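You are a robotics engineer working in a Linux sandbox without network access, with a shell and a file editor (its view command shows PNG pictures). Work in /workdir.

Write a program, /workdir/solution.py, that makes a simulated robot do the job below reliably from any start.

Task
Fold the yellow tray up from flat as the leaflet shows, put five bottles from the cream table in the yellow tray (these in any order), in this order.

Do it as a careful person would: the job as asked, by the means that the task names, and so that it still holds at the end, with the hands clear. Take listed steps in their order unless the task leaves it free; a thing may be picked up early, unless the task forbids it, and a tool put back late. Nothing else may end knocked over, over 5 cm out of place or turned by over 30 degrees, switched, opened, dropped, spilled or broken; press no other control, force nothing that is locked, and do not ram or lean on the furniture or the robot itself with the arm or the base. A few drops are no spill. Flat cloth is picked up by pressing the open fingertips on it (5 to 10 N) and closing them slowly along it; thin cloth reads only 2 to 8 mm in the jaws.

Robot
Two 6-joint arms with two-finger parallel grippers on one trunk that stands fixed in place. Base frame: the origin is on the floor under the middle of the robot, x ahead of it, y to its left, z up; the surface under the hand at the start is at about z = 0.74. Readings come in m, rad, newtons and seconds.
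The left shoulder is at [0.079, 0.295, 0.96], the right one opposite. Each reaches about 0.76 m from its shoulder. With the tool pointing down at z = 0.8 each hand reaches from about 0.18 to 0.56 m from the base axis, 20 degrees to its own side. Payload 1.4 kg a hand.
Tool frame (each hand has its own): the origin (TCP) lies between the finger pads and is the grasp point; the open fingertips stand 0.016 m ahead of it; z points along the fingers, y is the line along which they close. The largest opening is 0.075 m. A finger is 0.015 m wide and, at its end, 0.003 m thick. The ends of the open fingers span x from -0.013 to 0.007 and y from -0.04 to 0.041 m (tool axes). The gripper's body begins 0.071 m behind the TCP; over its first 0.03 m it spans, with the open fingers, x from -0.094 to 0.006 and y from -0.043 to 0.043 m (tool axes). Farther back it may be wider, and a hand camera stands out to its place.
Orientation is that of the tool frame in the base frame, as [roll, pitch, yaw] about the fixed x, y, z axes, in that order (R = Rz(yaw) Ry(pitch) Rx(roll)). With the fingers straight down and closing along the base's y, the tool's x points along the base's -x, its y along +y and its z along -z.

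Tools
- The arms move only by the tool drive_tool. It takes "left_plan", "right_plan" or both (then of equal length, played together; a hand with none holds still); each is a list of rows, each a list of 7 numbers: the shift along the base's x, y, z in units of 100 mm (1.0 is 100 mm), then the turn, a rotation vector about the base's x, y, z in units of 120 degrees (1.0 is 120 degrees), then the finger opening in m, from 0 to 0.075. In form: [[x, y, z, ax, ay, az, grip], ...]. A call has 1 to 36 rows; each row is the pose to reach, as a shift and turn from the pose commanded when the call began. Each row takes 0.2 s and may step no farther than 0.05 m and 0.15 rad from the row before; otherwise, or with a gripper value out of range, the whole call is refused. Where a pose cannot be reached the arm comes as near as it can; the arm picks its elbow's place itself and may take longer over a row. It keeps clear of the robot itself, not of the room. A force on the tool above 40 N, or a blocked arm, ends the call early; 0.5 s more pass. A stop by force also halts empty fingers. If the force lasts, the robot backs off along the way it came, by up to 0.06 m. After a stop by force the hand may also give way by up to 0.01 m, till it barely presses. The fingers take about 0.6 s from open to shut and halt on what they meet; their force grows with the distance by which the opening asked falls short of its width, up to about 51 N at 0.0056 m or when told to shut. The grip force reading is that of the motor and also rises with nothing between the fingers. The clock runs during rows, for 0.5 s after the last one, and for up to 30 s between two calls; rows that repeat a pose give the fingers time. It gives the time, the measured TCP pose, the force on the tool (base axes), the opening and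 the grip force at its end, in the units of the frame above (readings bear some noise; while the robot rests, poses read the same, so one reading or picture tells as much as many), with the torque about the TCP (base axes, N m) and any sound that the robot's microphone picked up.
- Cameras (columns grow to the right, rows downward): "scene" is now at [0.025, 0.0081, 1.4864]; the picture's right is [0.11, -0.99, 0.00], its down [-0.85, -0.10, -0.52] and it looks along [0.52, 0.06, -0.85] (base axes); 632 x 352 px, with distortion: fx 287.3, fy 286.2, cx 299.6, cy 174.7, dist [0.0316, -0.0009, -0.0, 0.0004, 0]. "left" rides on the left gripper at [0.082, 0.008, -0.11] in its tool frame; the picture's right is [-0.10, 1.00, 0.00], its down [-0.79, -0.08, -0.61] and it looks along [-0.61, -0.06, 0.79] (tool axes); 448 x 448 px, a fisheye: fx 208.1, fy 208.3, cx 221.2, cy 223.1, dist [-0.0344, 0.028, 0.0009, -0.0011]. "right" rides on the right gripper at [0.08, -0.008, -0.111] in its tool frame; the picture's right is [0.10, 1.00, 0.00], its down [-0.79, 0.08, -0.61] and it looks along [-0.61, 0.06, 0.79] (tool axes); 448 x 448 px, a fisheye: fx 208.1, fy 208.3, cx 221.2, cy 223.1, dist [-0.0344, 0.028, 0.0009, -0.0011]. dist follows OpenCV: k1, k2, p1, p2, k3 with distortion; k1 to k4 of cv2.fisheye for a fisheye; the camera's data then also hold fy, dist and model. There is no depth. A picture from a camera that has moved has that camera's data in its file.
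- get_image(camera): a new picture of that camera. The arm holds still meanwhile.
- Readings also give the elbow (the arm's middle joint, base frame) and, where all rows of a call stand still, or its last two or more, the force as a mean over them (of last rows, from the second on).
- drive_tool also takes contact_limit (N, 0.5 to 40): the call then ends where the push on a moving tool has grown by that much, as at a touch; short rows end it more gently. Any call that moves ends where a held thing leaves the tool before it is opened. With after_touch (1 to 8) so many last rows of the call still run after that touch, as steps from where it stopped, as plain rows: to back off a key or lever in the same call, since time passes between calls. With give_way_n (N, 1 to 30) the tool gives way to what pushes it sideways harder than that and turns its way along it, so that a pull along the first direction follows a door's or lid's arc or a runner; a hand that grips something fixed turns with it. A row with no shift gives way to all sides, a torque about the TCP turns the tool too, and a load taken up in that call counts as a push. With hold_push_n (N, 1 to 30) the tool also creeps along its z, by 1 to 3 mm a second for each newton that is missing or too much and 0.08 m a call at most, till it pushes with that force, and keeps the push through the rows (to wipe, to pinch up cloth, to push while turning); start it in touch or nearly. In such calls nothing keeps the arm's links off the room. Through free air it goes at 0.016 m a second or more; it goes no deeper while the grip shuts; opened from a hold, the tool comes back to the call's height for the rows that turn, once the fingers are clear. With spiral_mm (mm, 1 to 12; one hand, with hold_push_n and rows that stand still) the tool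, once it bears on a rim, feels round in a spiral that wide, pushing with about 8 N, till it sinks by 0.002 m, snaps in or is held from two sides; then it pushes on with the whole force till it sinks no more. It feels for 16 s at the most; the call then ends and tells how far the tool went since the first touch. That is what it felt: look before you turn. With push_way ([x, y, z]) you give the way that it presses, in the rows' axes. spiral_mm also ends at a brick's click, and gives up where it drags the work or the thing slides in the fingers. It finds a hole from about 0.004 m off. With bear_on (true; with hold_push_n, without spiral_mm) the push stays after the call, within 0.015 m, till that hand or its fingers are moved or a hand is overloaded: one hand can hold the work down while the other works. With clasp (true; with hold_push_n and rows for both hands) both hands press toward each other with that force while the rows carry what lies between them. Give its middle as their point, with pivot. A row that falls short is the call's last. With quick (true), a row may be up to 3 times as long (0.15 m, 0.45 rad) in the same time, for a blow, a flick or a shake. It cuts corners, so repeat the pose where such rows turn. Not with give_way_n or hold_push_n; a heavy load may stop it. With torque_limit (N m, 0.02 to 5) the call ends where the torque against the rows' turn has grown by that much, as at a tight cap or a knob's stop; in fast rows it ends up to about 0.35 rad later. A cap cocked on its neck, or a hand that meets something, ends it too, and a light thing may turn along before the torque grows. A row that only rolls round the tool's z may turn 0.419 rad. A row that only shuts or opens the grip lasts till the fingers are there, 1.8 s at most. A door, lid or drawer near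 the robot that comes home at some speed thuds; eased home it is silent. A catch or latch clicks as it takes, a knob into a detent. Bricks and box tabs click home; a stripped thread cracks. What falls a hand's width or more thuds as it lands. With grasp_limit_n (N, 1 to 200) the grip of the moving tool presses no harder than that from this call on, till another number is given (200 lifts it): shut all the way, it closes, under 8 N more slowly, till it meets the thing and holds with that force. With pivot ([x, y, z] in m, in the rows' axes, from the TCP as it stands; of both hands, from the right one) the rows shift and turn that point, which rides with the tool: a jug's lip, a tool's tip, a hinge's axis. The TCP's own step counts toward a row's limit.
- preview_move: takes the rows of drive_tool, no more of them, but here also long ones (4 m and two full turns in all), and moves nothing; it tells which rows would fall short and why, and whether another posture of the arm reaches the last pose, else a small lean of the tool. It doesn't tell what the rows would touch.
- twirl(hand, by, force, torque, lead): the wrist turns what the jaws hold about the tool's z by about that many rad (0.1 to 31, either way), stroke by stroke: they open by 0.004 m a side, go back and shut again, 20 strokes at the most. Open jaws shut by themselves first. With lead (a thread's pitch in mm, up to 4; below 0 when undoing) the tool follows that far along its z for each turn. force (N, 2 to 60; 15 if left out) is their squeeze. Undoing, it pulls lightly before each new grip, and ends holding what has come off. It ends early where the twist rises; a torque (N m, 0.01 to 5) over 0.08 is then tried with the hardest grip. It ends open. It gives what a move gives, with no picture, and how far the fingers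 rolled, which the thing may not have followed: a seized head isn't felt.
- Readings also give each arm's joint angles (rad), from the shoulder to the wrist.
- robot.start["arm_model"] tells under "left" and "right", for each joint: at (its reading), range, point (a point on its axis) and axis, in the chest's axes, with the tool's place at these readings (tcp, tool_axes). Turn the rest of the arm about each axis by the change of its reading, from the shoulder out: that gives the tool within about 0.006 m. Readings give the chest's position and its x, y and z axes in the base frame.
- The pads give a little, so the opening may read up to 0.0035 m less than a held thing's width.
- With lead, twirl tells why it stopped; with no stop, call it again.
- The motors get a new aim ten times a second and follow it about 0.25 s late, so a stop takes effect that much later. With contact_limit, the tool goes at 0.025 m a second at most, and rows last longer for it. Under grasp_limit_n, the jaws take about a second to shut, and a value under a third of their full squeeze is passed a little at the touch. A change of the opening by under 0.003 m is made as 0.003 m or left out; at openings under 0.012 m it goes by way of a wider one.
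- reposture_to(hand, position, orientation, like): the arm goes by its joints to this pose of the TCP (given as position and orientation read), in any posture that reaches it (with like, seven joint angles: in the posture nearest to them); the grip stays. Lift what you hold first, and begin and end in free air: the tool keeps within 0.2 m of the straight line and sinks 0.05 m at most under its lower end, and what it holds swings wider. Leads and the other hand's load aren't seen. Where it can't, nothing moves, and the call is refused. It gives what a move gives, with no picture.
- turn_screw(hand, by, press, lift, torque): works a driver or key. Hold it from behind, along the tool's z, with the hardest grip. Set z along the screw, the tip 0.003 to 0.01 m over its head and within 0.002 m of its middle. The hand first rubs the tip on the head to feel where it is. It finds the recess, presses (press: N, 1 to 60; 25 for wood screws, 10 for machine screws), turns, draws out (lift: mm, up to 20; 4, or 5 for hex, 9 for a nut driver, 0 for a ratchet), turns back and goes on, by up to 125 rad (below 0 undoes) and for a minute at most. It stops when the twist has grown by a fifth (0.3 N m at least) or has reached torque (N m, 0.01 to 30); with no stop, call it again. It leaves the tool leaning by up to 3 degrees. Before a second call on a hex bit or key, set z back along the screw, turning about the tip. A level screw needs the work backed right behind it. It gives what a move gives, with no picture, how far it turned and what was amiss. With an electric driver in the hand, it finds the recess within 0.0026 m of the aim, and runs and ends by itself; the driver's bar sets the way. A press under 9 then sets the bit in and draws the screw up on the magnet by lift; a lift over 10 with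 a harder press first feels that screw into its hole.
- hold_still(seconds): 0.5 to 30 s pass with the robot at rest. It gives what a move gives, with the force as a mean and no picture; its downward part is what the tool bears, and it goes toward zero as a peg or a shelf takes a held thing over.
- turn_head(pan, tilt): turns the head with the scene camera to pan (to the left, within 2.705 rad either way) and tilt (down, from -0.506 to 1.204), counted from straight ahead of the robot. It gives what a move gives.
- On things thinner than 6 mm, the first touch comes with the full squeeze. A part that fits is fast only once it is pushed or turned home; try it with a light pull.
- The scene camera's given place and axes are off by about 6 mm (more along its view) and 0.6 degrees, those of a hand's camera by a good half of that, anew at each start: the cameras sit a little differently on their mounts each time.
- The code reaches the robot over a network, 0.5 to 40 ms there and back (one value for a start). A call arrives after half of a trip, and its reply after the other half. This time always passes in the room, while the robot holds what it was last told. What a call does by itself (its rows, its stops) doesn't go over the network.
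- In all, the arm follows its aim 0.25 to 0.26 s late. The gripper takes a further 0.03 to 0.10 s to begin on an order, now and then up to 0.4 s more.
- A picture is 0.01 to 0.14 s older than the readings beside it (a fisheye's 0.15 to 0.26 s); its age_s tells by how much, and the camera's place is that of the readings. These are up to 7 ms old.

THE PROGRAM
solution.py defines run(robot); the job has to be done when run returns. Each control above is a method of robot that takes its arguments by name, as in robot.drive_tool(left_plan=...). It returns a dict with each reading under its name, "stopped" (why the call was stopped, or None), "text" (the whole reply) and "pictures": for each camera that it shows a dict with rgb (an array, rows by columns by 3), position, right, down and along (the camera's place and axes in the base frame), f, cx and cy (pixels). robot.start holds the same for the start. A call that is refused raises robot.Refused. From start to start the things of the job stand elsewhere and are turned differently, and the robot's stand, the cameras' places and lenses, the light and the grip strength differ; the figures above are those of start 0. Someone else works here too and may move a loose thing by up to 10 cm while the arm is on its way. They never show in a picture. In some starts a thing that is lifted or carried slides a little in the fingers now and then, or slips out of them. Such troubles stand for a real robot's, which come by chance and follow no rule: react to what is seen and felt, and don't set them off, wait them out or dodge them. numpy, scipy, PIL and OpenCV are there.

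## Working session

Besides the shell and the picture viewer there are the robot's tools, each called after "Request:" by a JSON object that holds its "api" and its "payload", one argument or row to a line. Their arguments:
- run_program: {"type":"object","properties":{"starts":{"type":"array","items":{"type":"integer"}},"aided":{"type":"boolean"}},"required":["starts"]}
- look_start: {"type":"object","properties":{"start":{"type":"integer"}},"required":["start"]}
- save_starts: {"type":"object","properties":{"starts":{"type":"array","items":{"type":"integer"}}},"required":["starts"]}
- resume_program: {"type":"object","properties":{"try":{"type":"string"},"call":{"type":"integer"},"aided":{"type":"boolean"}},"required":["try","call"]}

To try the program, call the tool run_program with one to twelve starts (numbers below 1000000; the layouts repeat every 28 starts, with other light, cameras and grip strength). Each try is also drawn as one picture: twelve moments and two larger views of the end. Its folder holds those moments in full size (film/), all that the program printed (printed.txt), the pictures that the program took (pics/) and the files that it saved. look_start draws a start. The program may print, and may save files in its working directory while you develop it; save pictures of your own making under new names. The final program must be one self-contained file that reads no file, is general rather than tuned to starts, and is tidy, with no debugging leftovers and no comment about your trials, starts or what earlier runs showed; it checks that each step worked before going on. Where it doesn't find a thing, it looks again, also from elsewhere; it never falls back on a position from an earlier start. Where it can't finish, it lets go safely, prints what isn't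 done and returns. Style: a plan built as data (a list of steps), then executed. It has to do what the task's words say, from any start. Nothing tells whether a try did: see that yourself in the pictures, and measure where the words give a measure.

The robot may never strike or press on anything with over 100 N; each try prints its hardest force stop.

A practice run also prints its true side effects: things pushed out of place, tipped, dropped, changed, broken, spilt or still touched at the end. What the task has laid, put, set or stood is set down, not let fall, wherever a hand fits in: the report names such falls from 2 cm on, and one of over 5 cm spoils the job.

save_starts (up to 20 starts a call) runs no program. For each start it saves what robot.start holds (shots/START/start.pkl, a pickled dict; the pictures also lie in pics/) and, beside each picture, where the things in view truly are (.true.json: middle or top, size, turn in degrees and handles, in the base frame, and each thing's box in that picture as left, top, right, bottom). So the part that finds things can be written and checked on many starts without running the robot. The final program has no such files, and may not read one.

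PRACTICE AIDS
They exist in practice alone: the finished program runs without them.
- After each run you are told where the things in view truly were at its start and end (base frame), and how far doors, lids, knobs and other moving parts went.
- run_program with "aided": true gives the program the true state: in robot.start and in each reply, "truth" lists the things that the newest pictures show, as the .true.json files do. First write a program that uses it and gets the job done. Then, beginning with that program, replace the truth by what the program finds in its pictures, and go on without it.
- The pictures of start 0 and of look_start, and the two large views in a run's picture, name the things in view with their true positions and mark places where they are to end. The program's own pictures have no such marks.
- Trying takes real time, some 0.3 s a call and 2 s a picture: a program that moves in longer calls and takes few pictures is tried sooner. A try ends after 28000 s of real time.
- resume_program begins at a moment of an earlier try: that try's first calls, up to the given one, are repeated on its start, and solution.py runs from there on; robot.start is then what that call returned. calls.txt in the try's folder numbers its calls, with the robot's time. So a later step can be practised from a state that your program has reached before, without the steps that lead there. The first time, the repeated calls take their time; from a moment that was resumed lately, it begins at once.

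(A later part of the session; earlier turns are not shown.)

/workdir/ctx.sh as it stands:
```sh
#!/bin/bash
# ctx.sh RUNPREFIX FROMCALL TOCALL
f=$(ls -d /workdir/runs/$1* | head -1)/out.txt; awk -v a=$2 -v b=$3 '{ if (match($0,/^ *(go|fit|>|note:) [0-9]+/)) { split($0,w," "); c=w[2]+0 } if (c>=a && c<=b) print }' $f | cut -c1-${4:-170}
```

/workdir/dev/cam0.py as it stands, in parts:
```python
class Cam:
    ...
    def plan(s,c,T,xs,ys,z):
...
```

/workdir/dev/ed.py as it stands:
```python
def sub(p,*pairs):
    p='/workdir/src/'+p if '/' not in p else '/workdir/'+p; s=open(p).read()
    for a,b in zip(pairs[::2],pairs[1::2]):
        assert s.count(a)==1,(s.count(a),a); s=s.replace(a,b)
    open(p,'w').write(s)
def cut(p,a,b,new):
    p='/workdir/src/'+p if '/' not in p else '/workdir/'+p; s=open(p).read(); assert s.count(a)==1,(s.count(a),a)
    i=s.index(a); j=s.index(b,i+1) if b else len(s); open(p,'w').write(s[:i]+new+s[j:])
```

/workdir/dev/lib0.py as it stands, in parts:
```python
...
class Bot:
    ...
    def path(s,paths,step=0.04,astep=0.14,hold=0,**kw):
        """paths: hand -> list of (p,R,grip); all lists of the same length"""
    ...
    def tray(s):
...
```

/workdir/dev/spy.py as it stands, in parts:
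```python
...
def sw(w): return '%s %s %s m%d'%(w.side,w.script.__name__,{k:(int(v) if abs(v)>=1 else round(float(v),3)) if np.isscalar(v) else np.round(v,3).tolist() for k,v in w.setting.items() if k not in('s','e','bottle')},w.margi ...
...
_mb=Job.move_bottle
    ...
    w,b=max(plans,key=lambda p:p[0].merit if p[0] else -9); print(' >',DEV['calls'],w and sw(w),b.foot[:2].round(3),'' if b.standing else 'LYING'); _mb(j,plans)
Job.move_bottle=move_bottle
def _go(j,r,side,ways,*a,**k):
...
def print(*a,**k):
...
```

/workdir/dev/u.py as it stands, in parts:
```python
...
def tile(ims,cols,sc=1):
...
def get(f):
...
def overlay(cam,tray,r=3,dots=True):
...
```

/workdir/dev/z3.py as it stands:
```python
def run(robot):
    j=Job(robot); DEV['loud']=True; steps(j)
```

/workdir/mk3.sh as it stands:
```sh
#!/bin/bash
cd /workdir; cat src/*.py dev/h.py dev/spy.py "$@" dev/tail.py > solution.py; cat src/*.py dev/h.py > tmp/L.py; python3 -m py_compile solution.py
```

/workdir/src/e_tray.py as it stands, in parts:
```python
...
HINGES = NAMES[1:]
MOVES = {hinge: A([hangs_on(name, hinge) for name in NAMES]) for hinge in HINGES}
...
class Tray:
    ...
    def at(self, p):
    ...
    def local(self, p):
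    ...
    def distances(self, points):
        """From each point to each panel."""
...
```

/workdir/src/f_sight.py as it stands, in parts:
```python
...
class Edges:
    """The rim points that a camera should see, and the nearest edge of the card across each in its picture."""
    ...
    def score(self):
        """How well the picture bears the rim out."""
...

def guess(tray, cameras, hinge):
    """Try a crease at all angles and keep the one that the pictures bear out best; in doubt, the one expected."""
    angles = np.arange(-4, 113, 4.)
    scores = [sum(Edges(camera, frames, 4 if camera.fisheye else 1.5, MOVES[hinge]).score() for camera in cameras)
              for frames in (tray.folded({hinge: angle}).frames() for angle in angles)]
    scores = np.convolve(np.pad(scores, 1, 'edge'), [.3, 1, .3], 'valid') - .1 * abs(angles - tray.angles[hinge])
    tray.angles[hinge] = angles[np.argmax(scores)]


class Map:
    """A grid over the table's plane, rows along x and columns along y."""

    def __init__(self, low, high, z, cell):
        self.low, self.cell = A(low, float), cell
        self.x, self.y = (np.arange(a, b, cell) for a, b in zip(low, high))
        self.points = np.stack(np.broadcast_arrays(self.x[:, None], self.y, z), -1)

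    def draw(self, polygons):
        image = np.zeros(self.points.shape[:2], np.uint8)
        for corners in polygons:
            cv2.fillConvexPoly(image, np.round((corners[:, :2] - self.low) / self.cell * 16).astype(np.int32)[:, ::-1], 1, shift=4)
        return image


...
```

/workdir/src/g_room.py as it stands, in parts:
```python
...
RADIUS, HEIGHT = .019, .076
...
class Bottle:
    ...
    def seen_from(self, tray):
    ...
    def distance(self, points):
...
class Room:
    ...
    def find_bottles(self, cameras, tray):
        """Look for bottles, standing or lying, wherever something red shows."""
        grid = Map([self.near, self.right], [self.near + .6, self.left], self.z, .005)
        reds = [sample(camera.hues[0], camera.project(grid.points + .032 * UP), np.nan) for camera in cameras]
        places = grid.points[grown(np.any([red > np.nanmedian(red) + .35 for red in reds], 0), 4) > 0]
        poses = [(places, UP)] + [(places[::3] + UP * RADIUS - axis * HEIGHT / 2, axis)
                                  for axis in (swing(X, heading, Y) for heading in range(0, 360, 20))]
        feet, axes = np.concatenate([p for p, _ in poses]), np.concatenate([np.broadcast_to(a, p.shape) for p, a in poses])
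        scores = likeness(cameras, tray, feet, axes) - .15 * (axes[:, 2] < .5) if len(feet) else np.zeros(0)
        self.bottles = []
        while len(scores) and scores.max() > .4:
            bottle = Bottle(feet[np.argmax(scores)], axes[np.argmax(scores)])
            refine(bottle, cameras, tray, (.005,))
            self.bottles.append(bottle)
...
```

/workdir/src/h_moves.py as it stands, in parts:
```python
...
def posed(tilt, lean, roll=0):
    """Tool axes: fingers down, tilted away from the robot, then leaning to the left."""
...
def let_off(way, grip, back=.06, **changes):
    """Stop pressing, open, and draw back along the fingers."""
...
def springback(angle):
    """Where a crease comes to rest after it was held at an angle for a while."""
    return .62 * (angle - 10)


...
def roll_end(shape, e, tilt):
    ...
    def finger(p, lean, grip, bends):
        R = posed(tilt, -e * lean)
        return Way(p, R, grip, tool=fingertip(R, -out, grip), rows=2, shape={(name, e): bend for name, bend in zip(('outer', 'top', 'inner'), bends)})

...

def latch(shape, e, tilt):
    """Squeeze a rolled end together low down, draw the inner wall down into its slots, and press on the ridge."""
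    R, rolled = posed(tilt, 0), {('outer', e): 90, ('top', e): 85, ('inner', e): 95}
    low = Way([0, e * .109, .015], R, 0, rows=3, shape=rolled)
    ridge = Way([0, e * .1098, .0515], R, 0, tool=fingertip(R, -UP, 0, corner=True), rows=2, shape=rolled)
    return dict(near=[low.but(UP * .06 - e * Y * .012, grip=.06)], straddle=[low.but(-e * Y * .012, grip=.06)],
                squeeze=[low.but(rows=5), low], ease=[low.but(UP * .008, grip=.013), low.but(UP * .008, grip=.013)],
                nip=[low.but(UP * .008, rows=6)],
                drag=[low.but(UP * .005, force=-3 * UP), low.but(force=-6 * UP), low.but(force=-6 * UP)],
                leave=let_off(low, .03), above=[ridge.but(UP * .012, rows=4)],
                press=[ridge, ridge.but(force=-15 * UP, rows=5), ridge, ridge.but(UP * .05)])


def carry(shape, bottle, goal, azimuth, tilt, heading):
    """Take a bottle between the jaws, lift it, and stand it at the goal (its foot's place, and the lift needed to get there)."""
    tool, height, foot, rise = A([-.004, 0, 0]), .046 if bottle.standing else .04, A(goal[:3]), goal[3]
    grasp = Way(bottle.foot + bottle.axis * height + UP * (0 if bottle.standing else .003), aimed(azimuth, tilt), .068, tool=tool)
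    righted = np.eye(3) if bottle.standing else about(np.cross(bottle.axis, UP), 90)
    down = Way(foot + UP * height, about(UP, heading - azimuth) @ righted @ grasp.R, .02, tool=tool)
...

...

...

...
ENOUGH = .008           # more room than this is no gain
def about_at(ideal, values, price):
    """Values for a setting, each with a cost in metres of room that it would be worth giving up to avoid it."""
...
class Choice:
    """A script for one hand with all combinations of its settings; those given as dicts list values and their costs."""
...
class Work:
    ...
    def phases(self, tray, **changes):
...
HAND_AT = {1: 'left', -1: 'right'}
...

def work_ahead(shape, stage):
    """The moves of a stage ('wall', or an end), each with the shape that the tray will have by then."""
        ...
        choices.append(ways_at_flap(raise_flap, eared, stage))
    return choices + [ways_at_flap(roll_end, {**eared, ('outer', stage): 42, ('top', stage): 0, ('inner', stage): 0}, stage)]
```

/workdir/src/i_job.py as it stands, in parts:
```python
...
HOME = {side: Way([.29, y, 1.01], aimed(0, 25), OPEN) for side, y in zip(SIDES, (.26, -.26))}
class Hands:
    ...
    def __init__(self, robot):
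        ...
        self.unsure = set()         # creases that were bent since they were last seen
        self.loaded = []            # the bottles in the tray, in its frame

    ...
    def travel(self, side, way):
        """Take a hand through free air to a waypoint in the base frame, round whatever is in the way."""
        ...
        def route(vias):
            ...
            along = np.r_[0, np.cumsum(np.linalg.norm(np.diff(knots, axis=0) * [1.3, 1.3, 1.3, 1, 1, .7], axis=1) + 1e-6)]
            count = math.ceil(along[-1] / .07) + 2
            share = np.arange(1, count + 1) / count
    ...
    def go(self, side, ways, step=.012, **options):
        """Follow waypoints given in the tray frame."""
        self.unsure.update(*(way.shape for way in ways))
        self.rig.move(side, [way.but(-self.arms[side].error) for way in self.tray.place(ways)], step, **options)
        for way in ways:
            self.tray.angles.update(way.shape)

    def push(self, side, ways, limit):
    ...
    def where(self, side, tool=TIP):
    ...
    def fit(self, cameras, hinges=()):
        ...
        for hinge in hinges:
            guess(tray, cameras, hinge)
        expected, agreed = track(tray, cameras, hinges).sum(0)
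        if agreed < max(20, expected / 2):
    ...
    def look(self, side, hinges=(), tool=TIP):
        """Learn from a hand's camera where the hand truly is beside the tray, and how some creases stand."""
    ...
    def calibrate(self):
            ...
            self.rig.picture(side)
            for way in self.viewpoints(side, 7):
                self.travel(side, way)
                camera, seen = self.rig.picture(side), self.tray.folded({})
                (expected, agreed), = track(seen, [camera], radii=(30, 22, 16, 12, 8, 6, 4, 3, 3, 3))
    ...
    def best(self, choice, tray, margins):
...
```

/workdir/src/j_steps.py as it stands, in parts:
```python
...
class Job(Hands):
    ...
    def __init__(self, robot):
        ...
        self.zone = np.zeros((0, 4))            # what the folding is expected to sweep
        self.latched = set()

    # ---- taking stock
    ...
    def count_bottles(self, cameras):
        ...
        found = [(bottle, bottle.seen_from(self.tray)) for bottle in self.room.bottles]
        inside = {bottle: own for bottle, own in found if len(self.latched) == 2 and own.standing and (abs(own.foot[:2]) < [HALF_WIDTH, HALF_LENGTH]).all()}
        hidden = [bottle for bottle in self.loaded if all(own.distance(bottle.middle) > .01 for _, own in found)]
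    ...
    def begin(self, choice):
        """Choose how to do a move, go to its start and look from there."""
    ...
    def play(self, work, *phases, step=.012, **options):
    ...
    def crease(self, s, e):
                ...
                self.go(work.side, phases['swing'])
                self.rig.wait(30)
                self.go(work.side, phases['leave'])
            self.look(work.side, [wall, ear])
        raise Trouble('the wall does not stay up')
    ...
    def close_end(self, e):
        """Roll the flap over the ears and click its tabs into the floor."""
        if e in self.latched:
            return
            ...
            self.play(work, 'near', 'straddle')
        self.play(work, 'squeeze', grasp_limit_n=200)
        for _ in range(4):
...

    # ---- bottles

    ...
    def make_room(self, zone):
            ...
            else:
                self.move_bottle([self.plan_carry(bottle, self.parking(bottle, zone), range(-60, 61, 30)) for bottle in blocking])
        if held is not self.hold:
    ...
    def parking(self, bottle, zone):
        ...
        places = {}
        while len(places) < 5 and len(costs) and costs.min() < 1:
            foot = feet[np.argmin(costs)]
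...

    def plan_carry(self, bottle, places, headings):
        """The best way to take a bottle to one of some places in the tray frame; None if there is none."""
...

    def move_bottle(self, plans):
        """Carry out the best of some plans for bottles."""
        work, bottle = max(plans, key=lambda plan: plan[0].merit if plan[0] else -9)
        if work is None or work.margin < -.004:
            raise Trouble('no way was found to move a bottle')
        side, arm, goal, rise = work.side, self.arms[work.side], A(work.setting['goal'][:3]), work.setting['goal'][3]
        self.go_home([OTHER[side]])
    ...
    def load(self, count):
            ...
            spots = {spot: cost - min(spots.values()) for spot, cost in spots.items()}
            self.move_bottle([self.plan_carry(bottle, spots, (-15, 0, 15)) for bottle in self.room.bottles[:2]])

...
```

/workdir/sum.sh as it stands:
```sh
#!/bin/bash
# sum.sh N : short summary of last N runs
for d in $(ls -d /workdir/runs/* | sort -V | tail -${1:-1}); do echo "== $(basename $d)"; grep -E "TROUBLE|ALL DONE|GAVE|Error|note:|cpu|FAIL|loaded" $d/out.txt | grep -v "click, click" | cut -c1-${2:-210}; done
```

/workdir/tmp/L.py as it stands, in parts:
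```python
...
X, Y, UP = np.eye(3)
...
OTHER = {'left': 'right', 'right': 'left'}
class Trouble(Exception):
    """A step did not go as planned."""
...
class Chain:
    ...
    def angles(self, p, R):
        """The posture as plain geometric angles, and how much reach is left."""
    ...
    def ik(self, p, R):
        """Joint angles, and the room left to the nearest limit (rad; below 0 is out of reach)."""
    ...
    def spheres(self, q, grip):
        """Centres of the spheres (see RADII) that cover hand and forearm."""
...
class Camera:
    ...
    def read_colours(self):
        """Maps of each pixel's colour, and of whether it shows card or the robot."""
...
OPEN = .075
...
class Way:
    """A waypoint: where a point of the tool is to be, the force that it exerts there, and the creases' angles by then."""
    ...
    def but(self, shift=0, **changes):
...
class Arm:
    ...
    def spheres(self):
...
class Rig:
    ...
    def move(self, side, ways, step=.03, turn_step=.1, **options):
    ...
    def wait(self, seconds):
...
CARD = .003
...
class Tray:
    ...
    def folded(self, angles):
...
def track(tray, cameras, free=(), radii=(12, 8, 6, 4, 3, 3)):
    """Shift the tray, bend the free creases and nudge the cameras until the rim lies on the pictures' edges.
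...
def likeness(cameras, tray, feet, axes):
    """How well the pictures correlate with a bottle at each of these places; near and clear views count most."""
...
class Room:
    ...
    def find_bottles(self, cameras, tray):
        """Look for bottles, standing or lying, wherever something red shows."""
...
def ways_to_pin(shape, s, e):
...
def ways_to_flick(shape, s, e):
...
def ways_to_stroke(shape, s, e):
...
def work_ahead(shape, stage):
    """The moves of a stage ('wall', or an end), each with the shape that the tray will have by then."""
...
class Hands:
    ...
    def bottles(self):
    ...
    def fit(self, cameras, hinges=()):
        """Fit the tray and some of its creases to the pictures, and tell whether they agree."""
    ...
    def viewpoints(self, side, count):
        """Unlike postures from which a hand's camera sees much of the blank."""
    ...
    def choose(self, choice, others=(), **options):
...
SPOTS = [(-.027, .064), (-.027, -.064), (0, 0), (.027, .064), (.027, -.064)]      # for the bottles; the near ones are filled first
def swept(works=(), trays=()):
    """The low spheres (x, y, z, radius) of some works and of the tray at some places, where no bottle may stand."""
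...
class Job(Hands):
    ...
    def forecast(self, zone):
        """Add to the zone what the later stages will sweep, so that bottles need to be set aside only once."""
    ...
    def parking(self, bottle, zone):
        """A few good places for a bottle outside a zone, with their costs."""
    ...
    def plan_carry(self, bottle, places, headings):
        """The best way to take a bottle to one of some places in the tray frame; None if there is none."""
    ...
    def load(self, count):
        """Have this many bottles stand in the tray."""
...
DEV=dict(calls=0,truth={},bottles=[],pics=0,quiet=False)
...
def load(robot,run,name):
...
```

```bash
cd /workdir && cat > dev/t12.py <<'E'
exec(open('/workdir/dev/u.py').read())
d=get('/workdir/runs/074_start19/x_277.pkl'); cams=d['cams']; room=d['room']; tray=d['tray']
for shape in ({},{('wall',-1):103,('outer',-1):84,('top',-1):100,('inner',-1):-7}):
    t=tray.folded(shape); track(t,cams); room.find_bottles(cams,t)
    for b in room.bottles: print(b.foot.round(3),b.standing,[round(float(likeness([c],t,b.foot[None],b.axis[None])[0]),2) for c in cams],round(float(likeness(cams,t,b.foot[None],b.axis[None])[0]),2))
    print()
tile([overlay(c,tray) for c in cams],3)
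E
python3 dev/t12.py; python3 - <<'E'
import json,glob
for f in sorted(glob.glob('/workdir/runs/074_start0/pics/*left.json')):
    d=json.load(open(f)); print(f[-14:],[round(x,3) for x in d['position']],[round(x,2) for x in d['along']])
E
```

```text
[0.455 0.334 0.74 ] True [0.2, 0.88, 0.7] 0.89
[0.592 0.31  0.74 ] True [0.49, 0.84, 0.69] 0.86
[0.335 0.339 0.74 ] True [0.53, 0.87, 0.62] 0.86
[ 0.324 -0.276  0.74 ] True [0.54, 0.68, 0.85] 0.85
[ 0.433 -0.292  0.74 ] True [0.57, 0.65, 0.87] 0.86

[ 0.433 -0.294  0.74 ] True [0.57, 0.7, 0.87] 0.87
[0.454 0.334 0.74 ] True [0.2, 0.88, 0.68] 0.88
[0.591 0.309 0.74 ] True [0.48, 0.84, 0.68] 0.85
[ 0.325 -0.277  0.74 ] True [0.54, 0.73, 0.86] 0.86
[0.335 0.338 0.74 ] True [0.51, 0.87, 0.63] 0.86
[ 0.459 -0.069  0.74 ] True [0.0, 0.4, 0.0] 0.4

/000_left.json [0.244, 0.231, 1.106] [0.61, -0.07, -0.79]
/006_left.json [0.162, 0.271, 1.089] [0.89, -0.05, -0.45]
/009_left.json [0.243, 0.385, 0.98] [-0.05, -0.64, -0.76]
/011_left.json [0.368, 0.253, 0.962] [-0.09, -0.69, -0.72]
/014_left.json [0.467, 0.236, 0.965] [-0.28, -0.59, -0.75]
/021_left.json [0.161, 0.27, 1.09] [0.88, -0.08, -0.46]
/024_left.json [0.322, 0.349, 0.975] [-0.1, -0.68, -0.73]
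/027_left.json [0.509, 0.263, 0.967] [-0.17, -0.61, -0.77]
/030_left.json [0.217, 0.189, 0.968] [0.3, -0.68, -0.67]
/038_left.json [0.165, 0.268, 1.089] [0.87, -0.08, -0.48]
/041_left.json [0.407, 0.157, 0.988] [-0.1, -0.65, -0.76]
/044_left.json [0.217, 0.212, 0.963] [0.3, -0.69, -0.65]
/048_left.json [0.084, 0.37, 0.923] [0.91, -0.31, -0.29]
```

View /workdir/runs/074_start0/film/11_98s.png

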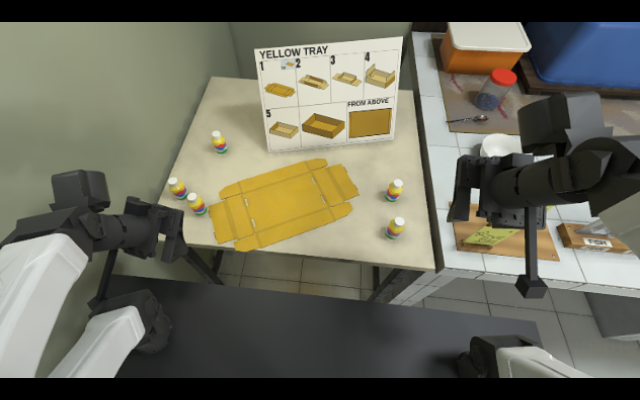

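```bash
cd /workdir
cat > dev/t13.py <<'E'
exec(open('/workdir/dev/u.py').read())
import cProfile,pstats
class R: pass
def T(n,f):
    t=time.process_time(); r=f(); print('%-22s %.2f'%(n,time.process_time()-t)); return r
j=load(R(),'074_start19','0'); sh=j.tray.angles
T('flick',lambda:j.choose(ways_to_flick(sh,-1,1)))
w=T('stroke',lambda:j.choose(ways_to_stroke({**sh,('ear',-1,1):20},-1,1)))
T('pin',lambda:j.choose(ways_to_pin({**sh,('wall',-1):80},-1,1),w.spheres[::2]))
T('ahead wall',lambda:work_ahead(sh,'wall')); T('ahead 1',lambda:work_ahead(sh,1))
T('forecast',lambda:j.forecast(swept([w],[j.tray])))
b=j.room.bottles[1]
pk=T('parking',lambda:j.parking(b,j.zone))
T('carry park',lambda:j.plan_carry(b,pk,range(-60,61,30)))
T('carry load',lambda:j.plan_carry(b,{(v,u,CARD):0 for v,u in SPOTS},(-15,0,15)))
d=get('/workdir/runs/074_start19/x_277.pkl'); cams=d['cams']
T('find',lambda:j.room.find_bottles(cams,d['tray'])); j.tray=d['tray']
T('fit3',lambda:j.fit(cams)); T('fit1',lambda:j.fit(cams[1:2])); T('fit1 h2',lambda:j.fit(cams[1:2],[('wall',1),('ear',1,1)]))
T('cam',lambda:cams[1].read_colours())
T('viewpoints',lambda:j.viewpoints('left',7))
E
python3 dev/t13.py
```

```text
flick                  0.02
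stroke                 0.89
pin                    0.58
ahead wall             0.80
ahead 1                0.08
forecast               13.04
parking                0.17
carry park             13.64
carry load             18.05
find                   1.24
fit3                   0.11
fit1                   0.04
fit1 h2                0.33
cam                    0.03
viewpoints             0.50
```

```bash
cd /workdir && python3 - <<'E'
import sys; sys.path.insert(0,'/workdir/dev')
from ed import *
sub('i_job.py',"sum(choice.costs.min() for choice in choices)","sum((choice.costs + np.maximum(ENOUGH - choice.own, 0)).min() for choice in choices)",
"<= best[0] + .001:","<= best[0] + .0015:","along[-1] / .07","along[-1] / .1","self.viewpoints(side, 7)","self.viewpoints(side, 6)",
"""                self.travel(side, way)
                camera, seen""","""                with contextlib.suppress(Trouble):
                    self.travel(side, way)
                camera, seen""",
"""        self.unsure.update(*(way.shape for way in ways))
        self.rig.move(side, [way.but(-self.arms[side].error) for way in self.tray.place(ways)], step, **options)
        for way in ways:
            self.tray.angles.update(way.shape)
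""","""        bends = {hinge: angle for way in ways for hinge, angle in way.shape.items() if hinge not in self.locked}
        self.unsure.update(bends)
        self.rig.move(side, [way.but(-self.arms[side].error) for way in self.tray.place(ways)], step, **options)
        self.tray.angles.update(bends)
""","""        self.loaded = []  ""","""        self.locked = set()         # creases that a latched end holds
        self.loaded = []  ""","""            guess(tray, cameras, hinge)
""","""            if hinge[0] not in ('top', 'inner'):
                guess(tray, cameras, hinge)
""")
cut('f_sight.py',"def guess(","class Map",'''def guess(tray, cameras, hinge):
    """Try a crease at all angles and keep the one that the pictures bear out best; in doubt, the one expected.

    An end that was rolled in before is tried at all stages between sprung open and shut."""
    shapes = [{hinge: angle} for angle in np.arange(-4, 113, 4.)]
    if hinge[0] == 'outer' and tray.angles['top', hinge[1]] > 20:
        shapes = [end_shape(hinge[1], *bends) for bends in np.linspace((42, 50, 56), (90, 78, 101), 13)]
    scores = [sum(Edges(camera, frames, 4 if camera.fisheye else 1.5, MOVES[hinge]).score() for camera in cameras)
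              for frames in (tray.folded(shape).frames() for shape in shapes)]
    scores = np.convolve(np.pad(scores, 1, 'edge'), [.3, 1, .3], 'valid') - [.1 * abs(shape[hinge] - tray.angles[hinge]) for shape in shapes]
    tray.angles.update(shapes[np.argmax(scores)])


''')
sub('e_tray.py',"@functools.lru_cache","""def end_shape(e, outer, top, inner):
    return {('outer', e): outer, ('top', e): top, ('inner', e): inner}


@functools.lru_cache""")
sub('h_moves.py',"shape={(name, e): bend for name, bend in zip(('outer', 'top', 'inner'), bends)})","shape=end_shape(e, *bends))",
"{**eared, ('outer', stage): 42, ('top', stage): 0, ('inner', stage): 0}","{**eared, **end_shape(stage, 42, 0, 0)}",
"after it was held at an angle for a while","after it was bent to an angle",".62 * (angle - 10)",".59 * (angle - 10)",
"def work_ahead(","""def ways_to_seat(shape, e):
    return Choice(HAND_AT[e], seat, shape, e=e, tilt=about_at(5, (-5, 5, 15, 25), 1e-4), roll={-90 * e: 0, 90 * e: .0005})


def work_ahead(""")
cut('h_moves.py',"def latch(","def carry(",'''def latch(shape, e, tilt):
    """Squeeze a rolled end together low down, then draw the inner wall down into its slots with a light grip."""
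    low = Way([0, e * .1095, .017], posed(tilt, 0), 0, rows=3, shape=end_shape(e, 90, 78, 101))
    high = low.but(UP * .008)
    return dict(near=[low.but(UP * .06 - e * Y * .012, grip=.06)], straddle=[low.but(-e * Y * .012, grip=.06)],
                squeeze=[low.but(rows=5), low], ease=[high.but(grip=.013), high.but(grip=.013, rows=1)], nip=[high.but(rows=6)],
                drag=[low.but(UP * .005, force=-4 * UP), low.but(force=-10 * UP, rows=4), low.but(force=-10 * UP, rows=2)],
                leave=let_off(low, .03, .055))


def seat(shape, e, tilt, roll):
    """Press on a rolled end's ridge, with the fingertips' edge across it."""
    ridge = Way([0, e * .108, .052], posed(tilt, 0, roll), 0, rows=2)
    return dict(near=[ridge.but(UP * .04)], press=[ridge.but(UP * .008), ridge, ridge.but(force=-20 * UP, rows=5), ridge.but(force=-20 * UP)],
                leave=[ridge.but(rows=3), ridge.but(UP * .04)])


''')
cut('j_steps.py',"        self.play(work, 'squeeze', grasp_limit_n=200)","    # ---- bottles","""        arm = self.arms[work.side]
        self.play(work, 'squeeze', grasp_limit_n=200)
        if not .006 < arm.width < .012:
            raise Trouble('the end does not close flat')
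        self.tray.centre = self.tray.at(Y * (self.where(work.side)[1] - work.phases(self.tray)['squeeze'][0].p[1]))
        for _ in range(3):
            if self.rig.clicks > clicks:
                break
            self.play(work, 'ease')
            for squeeze in (5, 9, 14):
                if arm.width > .0098:
                    self.play(work, 'nip', grasp_limit_n=squeeze)
            self.play(work, 'drag')
        self.play(work, 'leave', grasp_limit_n=200)
        work = self.begin(ways_to_seat(self.tray.angles, e))
        if self.rig.clicks == clicks:
            self.look(work.side, end_shape(e, 0, 0, 0))
            if self.tray.angles['outer', e] < 80:
                raise Trouble('the end sprang open')
        self.play(work, 'near', 'press')
        self.play(work, 'leave')
        if self.rig.clicks == clicks:
            raise Trouble('the tabs did not click home')
        self.locked |= {hinge for hinge in HINGES if hinge[0] == 'wall' or hinge[-1] == e}
        self.tray.angles.update({**dict.fromkeys(self.locked, 90), **end_shape(e, 90, 84, 95)})
        self.unsure -= self.locked

""")
sub('j_steps.py',"        self.latched = set()\n","","len(self.latched) == 2","len(self.locked) == len(HINGES)","if e in self.latched:","if ('inner', e) in self.locked:",
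"""                self.rig.wait(30)
                self.go(work.side, phases['leave'])
            self.look""","""                self.rig.wait(20 if 55 < work.setting['top'] < 85 else 2)
                self.go(work.side, phases['leave'])
            self.look""","self.rig.wait(30)","self.rig.wait(20)",
"self.move_bottle([self.plan_carry(bottle, self.parking(bottle, zone), range(-60, 61, 30)) for bottle in blocking])","self.move_bottle(*self.plan_carry(blocking, lambda bottle: self.parking(bottle, zone), (-45, 0, 45)))",
"self.move_bottle([self.plan_carry(bottle, spots, (-15, 0, 15)) for bottle in self.room.bottles[:2]])","self.move_bottle(*self.plan_carry(self.room.bottles, lambda bottle: spots, (-15, 0, 15)))",
"while len(places) < 5 and","while len(places) < 4 and",
"""    def move_bottle(self, plans):
        \"\"\"Carry out the best of some plans for bottles.\"\"\"
        work, bottle = max(plans, key=lambda plan: plan[0].merit if plan[0] else -9)
        if work is None or work.margin < -.004:
            raise Trouble('no way was found to move a bottle')
""","""    def move_bottle(self, work, bottle):
""")
cut('j_steps.py',"    def plan_carry(","    def move_bottle",'''    def plan_carry(self, bottles, places, headings):
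        """A good way to take one of some bottles to one of its places (tray frame, with costs), and that bottle."""
        reaches = [(length((bottle.foot - arm.chain.points[0])[:2]), side, bottle) for bottle in bottles for side, arm in self.arms.items()]
        plans = []
        for reach, side, bottle in sorted(reaches, key=lambda row: row[0]):
            others, goals = [other for other in self.bottles() if other is not bottle], {}
            for place, cost in places(bottle).items():
                line = np.linspace(bottle.middle, self.tray.at(place) + UP * .03, 30)
                rise = (.095 if any(other.distance(line).min() < RADIUS + .006 for other in others)
                        else .068 if self.tray.distances(line).min() < .04 else .025)
                goals[(*place, rise)] = cost + .02 * rise
            if not goals or reach > .68:
                continue
            idle, home = self.arms[OTHER[side]].chain, HOME[OTHER[side]]
            choice = ways_to_carry(side, self.tray, self.arms[side].chain.points[0], bottle, goals, headings)
            plans.append((self.choose(choice, [idle.spheres(idle.ik(home.tcp, home.R)[0], OPEN)], firm=others), bottle))
            if plans[-1][0].merit > min(ENOUGH - .003 - choice.costs.min(), .003) and plans[-1][0].margin > .004:
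                break
        plans = [plan for plan in plans if plan[0].margin > -.004]
        if not plans:
            raise Trouble('no way was found to move a bottle')
        return max(plans, key=lambda plan: plan[0].merit)

''')
sub('h_moves.py',"def work_ahead(","""def ways_to_carry(side, tray, shoulder, bottle, goals, headings):
    \"\"\"A lying bottle is taken aslant, so that the hand is aslant the other way when the bottle stands.\"\"\"
    own = bottle.seen_from(tray)
    bearing, axis = (math.degrees(math.atan2(v[1], v[0])) for v in (own.foot - tray.local(shoulder), own.axis))
    azimuths = about_at(bearing, bearing + np.arange(-80, 81, 20), 1e-5) if own.standing else {axis: 0, axis - math.copysign(180, axis): 0}
    tilts = about_at(10, (0, 15, 30, 42), 4e-5) if own.standing else dict.fromkeys((-42, -35, 38, 46), 0)
    return Choice(side, carry, tray.angles, HINGES, bottle=own, goal=goals, azimuth=azimuths, tilt=tilts, heading=about_at(0, headings, 1e-5))


def work_ahead(""")
sub('g_room.py',"scores.max() > .4:","scores.max() > .45:")
cut('dev/spy.py',"def move_bottle(","Job.move_bottle=","""def move_bottle(j,w,b):
    print(' >',DEV['calls'],sw(w),b.foot[:2].round(3),'' if b.standing else 'LYING'); _mb(j,w,b)
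""")
sub('dev/t13.py',"j.plan_carry(b,pk,range(-60,61,30))","j.plan_carry([b],lambda b:pk,(-45,0,45))","j.plan_carry(b,{(v,u,CARD):0 for v,u in SPOTS},(-15,0,15))","j.plan_carry(j.room.bottles,lambda b:{(v,u,CARD):0 for v,u in SPOTS},(-15,0,15))")
E
./mk3.sh dev/z3.py; python3 dev/t13.py | sed -n '6,9p'; cat > dev/mon.sh <<'E'
#!/bin/bash
for i in $(seq 1 12); do sleep 100; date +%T; top -bn1 | sed -n '3p;8,13p' | cut -c1-90; done > /tmp/mon.txt 2>&1
E
chmod +x dev/mon.sh; nohup dev/mon.sh >/dev/null 2>&1 &
```

```text
forecast               6.92
parking                0.10
carry park             4.38
carry load             3.69
```

Request:
{"api": "run_program", "payload": {
  "starts": [0,8,25,14],
  "aided": true
}}

```text
start 0: the program ran to its end; ended at 818 s after 344 calls; force stops 0; side effects: stall tray right front ear is still touched; stall tray back is still touched; stall tray right back ear is still touched; picture: runs/075_start0/film.png
truly, at the start (base frame, m): yellow tray middle [0.451, 0.109, 0.741], turned 118.0 degrees; bottle middle [0.394, 0.347, 0.778], turned -95.0 degrees; yellow tray inside top [0.448, 0.107, 0.743], turned 118.0 degrees; bottle middle [0.499, -0.203, 0.778], turned -56.0 degrees; bottle middle [0.438, 0.415, 0.778], turned -27.0 degrees; bottle middle [0.624, 0.343, 0.778], turned 54.0 degrees; bottle middle [0.379, -0.2, 0.778], turned 156.0 degrees; yellow tray right back ear middle [0.305, 0.19, 0.741], turned to 0.0 degrees (shut 90.0, open 0.0); yellow tray back wall middle [0.369, 0.065, 0.741], turned to 0.0 degrees (shut 90.0, open 0.0); yellow tray right wall top middle [0.374, 0.255, 0.741], turned to 0.0 degrees (shut 90.0, open 0.0); yellow tray right outer wall middle [0.387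, 0.23, 0.741], turned to 0.0 degrees (shut 90.0, open 0.0); yellow tray right inner wall middle [0.362, 0.278, 0.741], turned to 0.0 degrees (shut 90.0, open 0.0); yellow tray left back ear middle [0.436, -0.058, 0.741], turned to 0.0 degrees (shut 90.0, open 0.0); yellow tray right front ear middle [0.467, 0.276, 0.741], turned to 0.0 degrees (shut 90.0, open 0.0); yellow tray left outer wall middle [0.516, -0.013, 0.741], turned to 0.0 degrees (shut 90.0, open 0.0); yellow tray left wall top middle [0.529, -0.037, 0.741], turned to 0.0 degrees (shut 90.0, open 0.0)
truly, at the end (base frame, m): yellow tray middle [0.476, 0.066, 0.741], turned 96.0 degrees; bottle middle [0.469, 0.408, 0.778], turned -32.0 degrees; yellow tray inside top [0.472, 0.065, 0.743], turned 96.0 degrees; bottle middle [0.551, 0.41, 0.778], turned -30.0 degrees; bottle middle [0.375, -0.246, 0.778], turned 144.0 degrees; bottle middle [0.533, -0.242, 0.778], turned -62.0 degrees; bottle middle [0.624, 0.343, 0.778], turned 54.0 degrees; yellow tray right inner wall middle [0.462, 0.206, 0.781], turned to 63.8 degrees (shut 90.0, open 0.0); yellow tray right outer wall middle [0.462, 0.201, 0.751], turned to 22.0 degrees (shut 90.0, open 0.0); yellow tray right back ear middle [0.426, 0.17, 0.765], turned to 92.7 degrees (shut 90.0, open 0.0); yellow tray right front ear middle [0.507, 0.178, 0.769], turned to 92.8 degrees (shut 90.0, open 0.0); yellow tray right wall top middle [0.46, 0.224, 0.763], turned to 54.8 degrees (shut 90.0, open 0.0); yellow tray left back ear middle [0.448, -0.049, 0.765], turned to 86.5 degrees (shut 90.0, open 0.0); yellow tray back wall middle [0.406, 0.059, 0.766], turned to 88.7 degrees (shut 90.0, open 0.0); yellow tray left outer wall middle [0.489, -0.066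, 0.756], turned to 36.1 degrees (shut 90.0, open 0.0); yellow tray left wall top middle [0.491, -0.088, 0.772], turned to 0.8 degrees (shut 90.0, open 0.0)
truly, parts that move: yellow tray right back ear turns from 90 (shut) to 0 (open) degrees: 0 at the start, 0 to 132 on the way, 92.7 at the end; yellow tray back wall turns from 90 (shut) to 0 (open) degrees: 0 at the start, 0 to 91 on the way, 88.7 at the end; yellow tray right wall top turns from 90 (shut) to 0 (open) degrees: 0 at the start, 0 to 99.3 on the way, 54.8 at the end; yellow tray right outer wall turns from 90 (shut) to 0 (open) degrees: 0 at the start, 0 to 91 on the way, 22 at the end; yellow tray right inner wall turns from 90 (shut) to 0 (open) degrees: 0 at the start, 0 to 111.2 on the way, 63.8 at the end; yellow tray left back ear turns from 90 (shut) to 0 (open) degrees: 0 at the start, 0 to 131 on the way, 86.5 at the end; yellow tray right front ear turns from 90 (shut) to 0 (open) degrees: 0 at the start, -1.4 to 134.6 on the way, 92.8 at the end; yellow tray left outer wall turns from 90 (shut) to 0 (open) degrees: 0 at the start, 0 to 39.6 on the way, 36.1 at the end

start 8: the program ran to its end; ended at 538 s after 179 calls; force stops 0; side effects: none; picture: runs/075_start8/film.png
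truly, at the start (base frame, m): yellow tray middle [0.455, 0.029, 0.741], turned -93.0 degrees; bottle middle [0.65, -0.265, 0.778], turned -87.0 degrees; yellow tray inside top [0.459, 0.029, 0.743], turned -93.0 degrees; bottle middle [0.616, 0.346, 0.778], turned 80.0 degrees; bottle middle [0.407, 0.274, 0.778], turned -116.0 degrees; bottle middle [0.499, 0.352, 0.778], turned 4.0 degrees; bottle middle [0.428, -0.22, 0.778], turned -163.0 degrees; yellow tray right front ear middle [0.356, -0.107, 0.741], turned to 0.0 degrees (shut 90.0, open 0.0); yellow tray left front ear middle [0.37, 0.174, 0.741], turned to 0.0 degrees (shut 90.0, open 0.0); yellow tray left inner wall middle [0.465, 0.22, 0.741], turned to 0.0 degrees (shut 90.0, open 0.0); yellow tray right outer wall middle [0.448, -0.108, 0.741], turned to 0.0 degrees (shut 90.0, open 0.0); yellow tray left wall top middle [0.463, 0.194, 0.741], turned to 0.0 degrees (shut 90.0, open 0.0); yellow tray right wall top middle [0.447, -0.136, 0.741], turned to 0.0 degrees (shut 90.0, open 0.0); yellow tray right inner wall middle [0.445, -0.163, 0.741], turned to 0.0 degrees (shut 90.0, open 0.0); yellow tray front wall middle [0.362, 0.034, 0.741], turned to 0.0 degrees (shut 90.0, open 0.0); yellow tray left outer wall middle [0.462, 0.166, 0.741], turned to 0.0 degrees (shut 90.0, open 0.0)
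truly, at the end (base frame, m): yellow tray middle [0.464, 0.02, 0.741], turned -84.0 degrees; bottle middle [0.398, 0.356, 0.778], turned -115.0 degrees; yellow tray inside top [0.468, 0.02, 0.743], turned -84.0 degrees; bottle middle [0.389, -0.298, 0.778], turned -179.0 degrees; bottle middle [0.499, 0.352, 0.778], turned 4.0 degrees; bottle middle [0.616, 0.346, 0.778], turned 80.0 degrees; bottle middle [0.65, -0.265, 0.778], turned -87.0 degrees; yellow tray back wall middle [0.536, 0.028, 0.765], turned to 81.9 degrees (shut 90.0, open 0.0); yellow tray front wall middle [0.381, 0.011, 0.761], turned to 52.9 degrees (shut 90.0, open 0.0); yellow tray right outer wall middle [0.479, -0.117, 0.742], turned to 0.6 degrees (shut 90.0, open 0.0); yellow tray right front ear middle [0.411, -0.121, 0.771], turned to 37.7 degrees (shut 90.0, open 0.0); yellow tray right back ear middle [0.551, -0.112, 0.764], turned to -1.0 degrees (shut 90.0, open 0.0); yellow tray right wall top middle [0.482, -0.144, 0.742], turned to 0.1 degrees (shut 90.0, open 0.0); yellow tray right inner wall middle [0.485, -0.171, 0.742], turned to -0.0 degrees (shut 90.0, open 0.0); yellow tray left outer wall middle [0.448, 0.157, 0.742], turned to 0.0 degrees (shut 90.0, open 0.0); yellow tray left back ear middle [0.514, 0.166, 0.765], turned to 11.4 degrees (shut 90.0, open 0.0)
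truly, parts that move: yellow tray right front ear turns from 90 (shut) to 0 (open) degrees: 0 at the start, 0 to 68 on the way, 37.7 at the end; yellow tray left front ear turns from 90 (shut) to 0 (open) degrees: 0 at the start, 0 to 0.1 on the way, 0.1 at the end; yellow tray left inner wall turns from 90 (shut) to 0 (open) degrees: 0 at the start, 0 to 0.2 on the way, 0.2 at the end; yellow tray right outer wall turns from 90 (shut) to 0 (open) degrees: 0 at the start, 0 to 1.5 on the way, 0.6 at the end; yellow tray left wall top turns from 90 (shut) to 0 (open) degrees: 0 at the start, 0 to 0.1 on the way, 0.1 at the end; yellow tray right wall top turns from 90 (shut) to 0 (open) degrees: 0 at the start, 0 to 0.2 on the way, 0.1 at the end; yellow tray right inner wall turns from 90 (shut) to 0 (open) degrees: 0 at the start, 0 to 0 on the way, -0 at the end; yellow tray front wall turns from 90 (shut) to 0 (open) degrees: 0 at the start, 0 to 92.1 on the way, 52.9 at the end

start 25: the program ran to its end; ended at 242 s after 80 calls; force stops 0; side effects: stall tray left side is still touched; picture: runs/075_start25/film.png
truly, at the start (base frame, m): yellow tray middle [0.544, 0.22, 0.741], turned 113.0 degrees; bottle middle [0.679, 0.47, 0.778], turned 65.0 degrees; yellow tray inside top [0.54, 0.218, 0.743], turned 113.0 degrees; bottle middle [0.489, -0.06, 0.778], turned -156.0 degrees; bottle middle [0.669, 0.395, 0.778], turned -13.0 degrees; bottle middle [0.611, -0.093, 0.778], turned -96.0 degrees; bottle middle [0.515, 0.504, 0.778], turned -96.0 degrees; deer card middle [0.453, -0.302, 0.824], turned -90.0 degrees; yellow tray right back ear middle [0.405, 0.313, 0.741], turned to 0.0 degrees (shut 90.0, open 0.0); fish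 card middle [0.515, -0.38, 0.824], turned -90.0 degrees; yellow tray right inner wall middle [0.469, 0.396, 0.741], turned to 0.0 degrees (shut 90.0, open 0.0); yellow tray right wall top middle [0.48, 0.372, 0.741], turned to 0.0 degrees (shut 90.0, open 0.0); yellow tray right outer wall middle [0.49, 0.346, 0.741], turned to 0.0 degrees (shut 90.0, open 0.0); car card middle [0.571, -0.458, 0.824], turned -90.0 degrees; yellow tray right front ear middle [0.574, 0.385, 0.741], turned to 0.0 degrees (shut 90.0, open 0.0); yellow tray back wall middle [0.458, 0.183, 0.741], turned to 0.0 degrees (shut 90.0, open 0.0)
truly, at the end (base frame, m): yellow tray middle [0.556, 0.215, 0.741], turned 116.0 degrees; bottle middle [0.525, -0.169, 0.778], turned 151.0 degrees; yellow tray inside top [0.552, 0.214, 0.743], turned 116.0 degrees; bottle middle [0.605, -0.17, 0.778], turned -120.0 degrees; bottle middle [0.669, 0.395, 0.778], turned -13.0 degrees; bottle middle [0.515, 0.504, 0.778], turned -96.0 degrees; bottle middle [0.679, 0.47, 0.778], turned 65.0 degrees; yellow tray left outer wall middle [0.615, 0.092, 0.741], turned to -0.0 degrees (shut 90.0, open 0.0); yellow tray left wall top middle [0.627, 0.067, 0.741], turned to 0.4 degrees (shut 90.0, open 0.0); yellow tray left inner wall middle [0.639, 0.043, 0.742], turned to -0.0 degrees (shut 90.0, open 0.0); yellow tray left back ear middle [0.534, 0.049, 0.742], turned to 0.1 degrees (shut 90.0, open 0.0); yellow tray left front ear middle [0.699, 0.129, 0.742], turned to 0.0 degrees (shut 90.0, open 0.0); yellow tray back wall middle [0.472, 0.175, 0.742], turned to 0.0 degrees (shut 90.0, open 0.0); yellow tray front wall middle [0.639, 0.256, 0.742], turned to 0.1 degrees (shut 90.0, open 0.0); tray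 leaflet middle [0.841, 0.109, 0.873], turned -71.0 degrees; yellow tray right outer wall middle [0.496, 0.339, 0.742], turned to -0.0 degrees (shut 90.0, open 0.0)
truly, parts that move: yellow tray right back ear turns from 90 (shut) to 0 (open) degrees: 0 at the start, 0 to 0 on the way, 0 at the end; yellow tray right inner wall turns from 90 (shut) to 0 (open) degrees: 0 at the start, 0 to 0 on the way, 0 at the end; yellow tray right wall top turns from 90 (shut) to 0 (open) degrees: 0 at the start, 0 to 0 on the way, 0 at the end; yellow tray right outer wall turns from 90 (shut) to 0 (open) degrees: 0 at the start, 0 to 0 on the way, -0 at the end; yellow tray right front ear turns from 90 (shut) to 0 (open) degrees: 0 at the start, 0 to 0 on the way, 0 at the end; yellow tray back wall turns from 90 (shut) to 0 (open) degrees: 0 at the start, 0 to 0 on the way, 0 at the end; yellow tray left back ear turns from 90 (shut) to 0 (open) degrees: 0 at the start, 0 to 0.1 on the way, 0.1 at the end; yellow tray front wall turns from 90 (shut) to 0 (open) degrees: 0 at the start, 0 to 0.1 on the way, 0.1 at the end

start 14: the program ran to its end; ended at 135 s after 53 calls; force stops 0; side effects: none; picture: runs/075_start14/film.png
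truly, at the start (base frame, m): yellow tray middle [0.538, 0.076, 0.741], turned -79.0 degrees; bottle middle [0.5, 0.323, 0.778], turned -56.0 degrees; yellow tray inside top [0.542, 0.077, 0.743], turned -79.0 degrees; bottle middle [0.693, -0.197, 0.778], turned -83.0 degrees; bottle middle [0.539, -0.209, 0.778], turned 159.0 degrees; bottle middle [0.662, 0.394, 0.778], turned 59.0 degrees; bottle middle [0.578, 0.401, 0.778], turned -15.0 degrees; yellow tray left front ear middle [0.42, 0.196, 0.741], turned to 0.0 degrees (shut 90.0, open 0.0); yellow tray left inner wall middle [0.5, 0.264, 0.741], turned to 0.0 degrees (shut 90.0, open 0.0); yellow tray left wall top middle [0.505, 0.238, 0.741], turned to 0.0 degrees (shut 90.0, open 0.0); yellow tray left outer wall middle [0.511, 0.211, 0.741], turned to 0.0 degrees (shut 90.0, open 0.0); yellow tray front wall middle [0.447, 0.058, 0.741], turned to 0.0 degrees (shut 90.0, open 0.0); yellow tray right front ear middle [0.476, -0.08, 0.741], turned to 0.0 degrees (shut 90.0, open 0.0); yellow tray left back ear middle [0.6, 0.232, 0.741], turned to 0.0 degrees (shut 90.0, open 0.0); yellow tray right outer wall middle [0.565, -0.059, 0.741], turned to 0.0 degrees (shut 90.0, open 0.0); yellow tray right wall top middle [0.57, -0.086, 0.741], turned to 0.0 degrees (shut 90.0, open 0.0)
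truly, at the end (base frame, m): yellow tray middle [0.538, 0.076, 0.741], turned -79.0 degrees; bottle middle [0.474, 0.409, 0.778], turned -2.0 degrees; yellow tray inside top [0.542, 0.077, 0.743], turned -79.0 degrees; bottle middle [0.693, -0.197, 0.778], turned -83.0 degrees; bottle middle [0.539, -0.209, 0.778], turned 159.0 degrees; bottle middle [0.662, 0.394, 0.778], turned 59.0 degrees; bottle middle [0.578, 0.401, 0.778], turned -15.0 degrees; deer card middle [0.453, -0.402, 0.824], turned -90.0 degrees; yellow tray left front ear middle [0.42, 0.196, 0.741], turned to 0.0 degrees (shut 90.0, open 0.0); yellow tray left inner wall middle [0.5, 0.264, 0.741], turned to 0.0 degrees (shut 90.0, open 0.0); yellow tray left wall top middle [0.505, 0.238, 0.741], turned to 0.0 degrees (shut 90.0, open 0.0); yellow tray left outer wall middle [0.511, 0.211, 0.741], turned to 0.0 degrees (shut 90.0, open 0.0); fish card middle [0.515, -0.48, 0.824], turned -90.0 degrees; yellow tray front wall middle [0.447, 0.058, 0.741], turned to 0.0 degrees (shut 90.0, open 0.0); yellow tray right front ear middle [0.476, -0.08, 0.741], turned to 0.0 degrees (shut 90.0, open 0.0); yellow tray left back ear middle [0.6, 0.232, 0.741], turned to 0.0 degrees (shut 90.0, open 0.0)
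truly, parts that move: yellow tray left front ear turns from 90 (shut) to 0 (open) degrees: 0 at the start, 0 to 0 on the way, 0 at the end; yellow tray left inner wall turns from 90 (shut) to 0 (open) degrees: 0 at the start, 0 to 0 on the way, 0 at the end; yellow tray left wall top turns from 90 (shut) to 0 (open) degrees: 0 at the start, 0 to 0 on the way, 0 at the end; yellow tray left outer wall turns from 90 (shut) to 0 (open) degrees: 0 at the start, 0 to 0 on the way, 0 at the end; yellow tray front wall turns from 90 (shut) to 0 (open) degrees: 0 at the start, 0 to 0 on the way, 0 at the end; yellow tray right front ear turns from 90 (shut) to 0 (open) degrees: 0 at the start, 0 to 0 on the way, 0 at the end; yellow tray left back ear turns from 90 (shut) to 0 (open) degrees: 0 at the start, 0 to 0 on the way, 0 at the end; yellow tray right outer wall turns from 90 (shut) to 0 (open) degrees: 0 at the start, 0 to 0 on the way, 0 at the end
```

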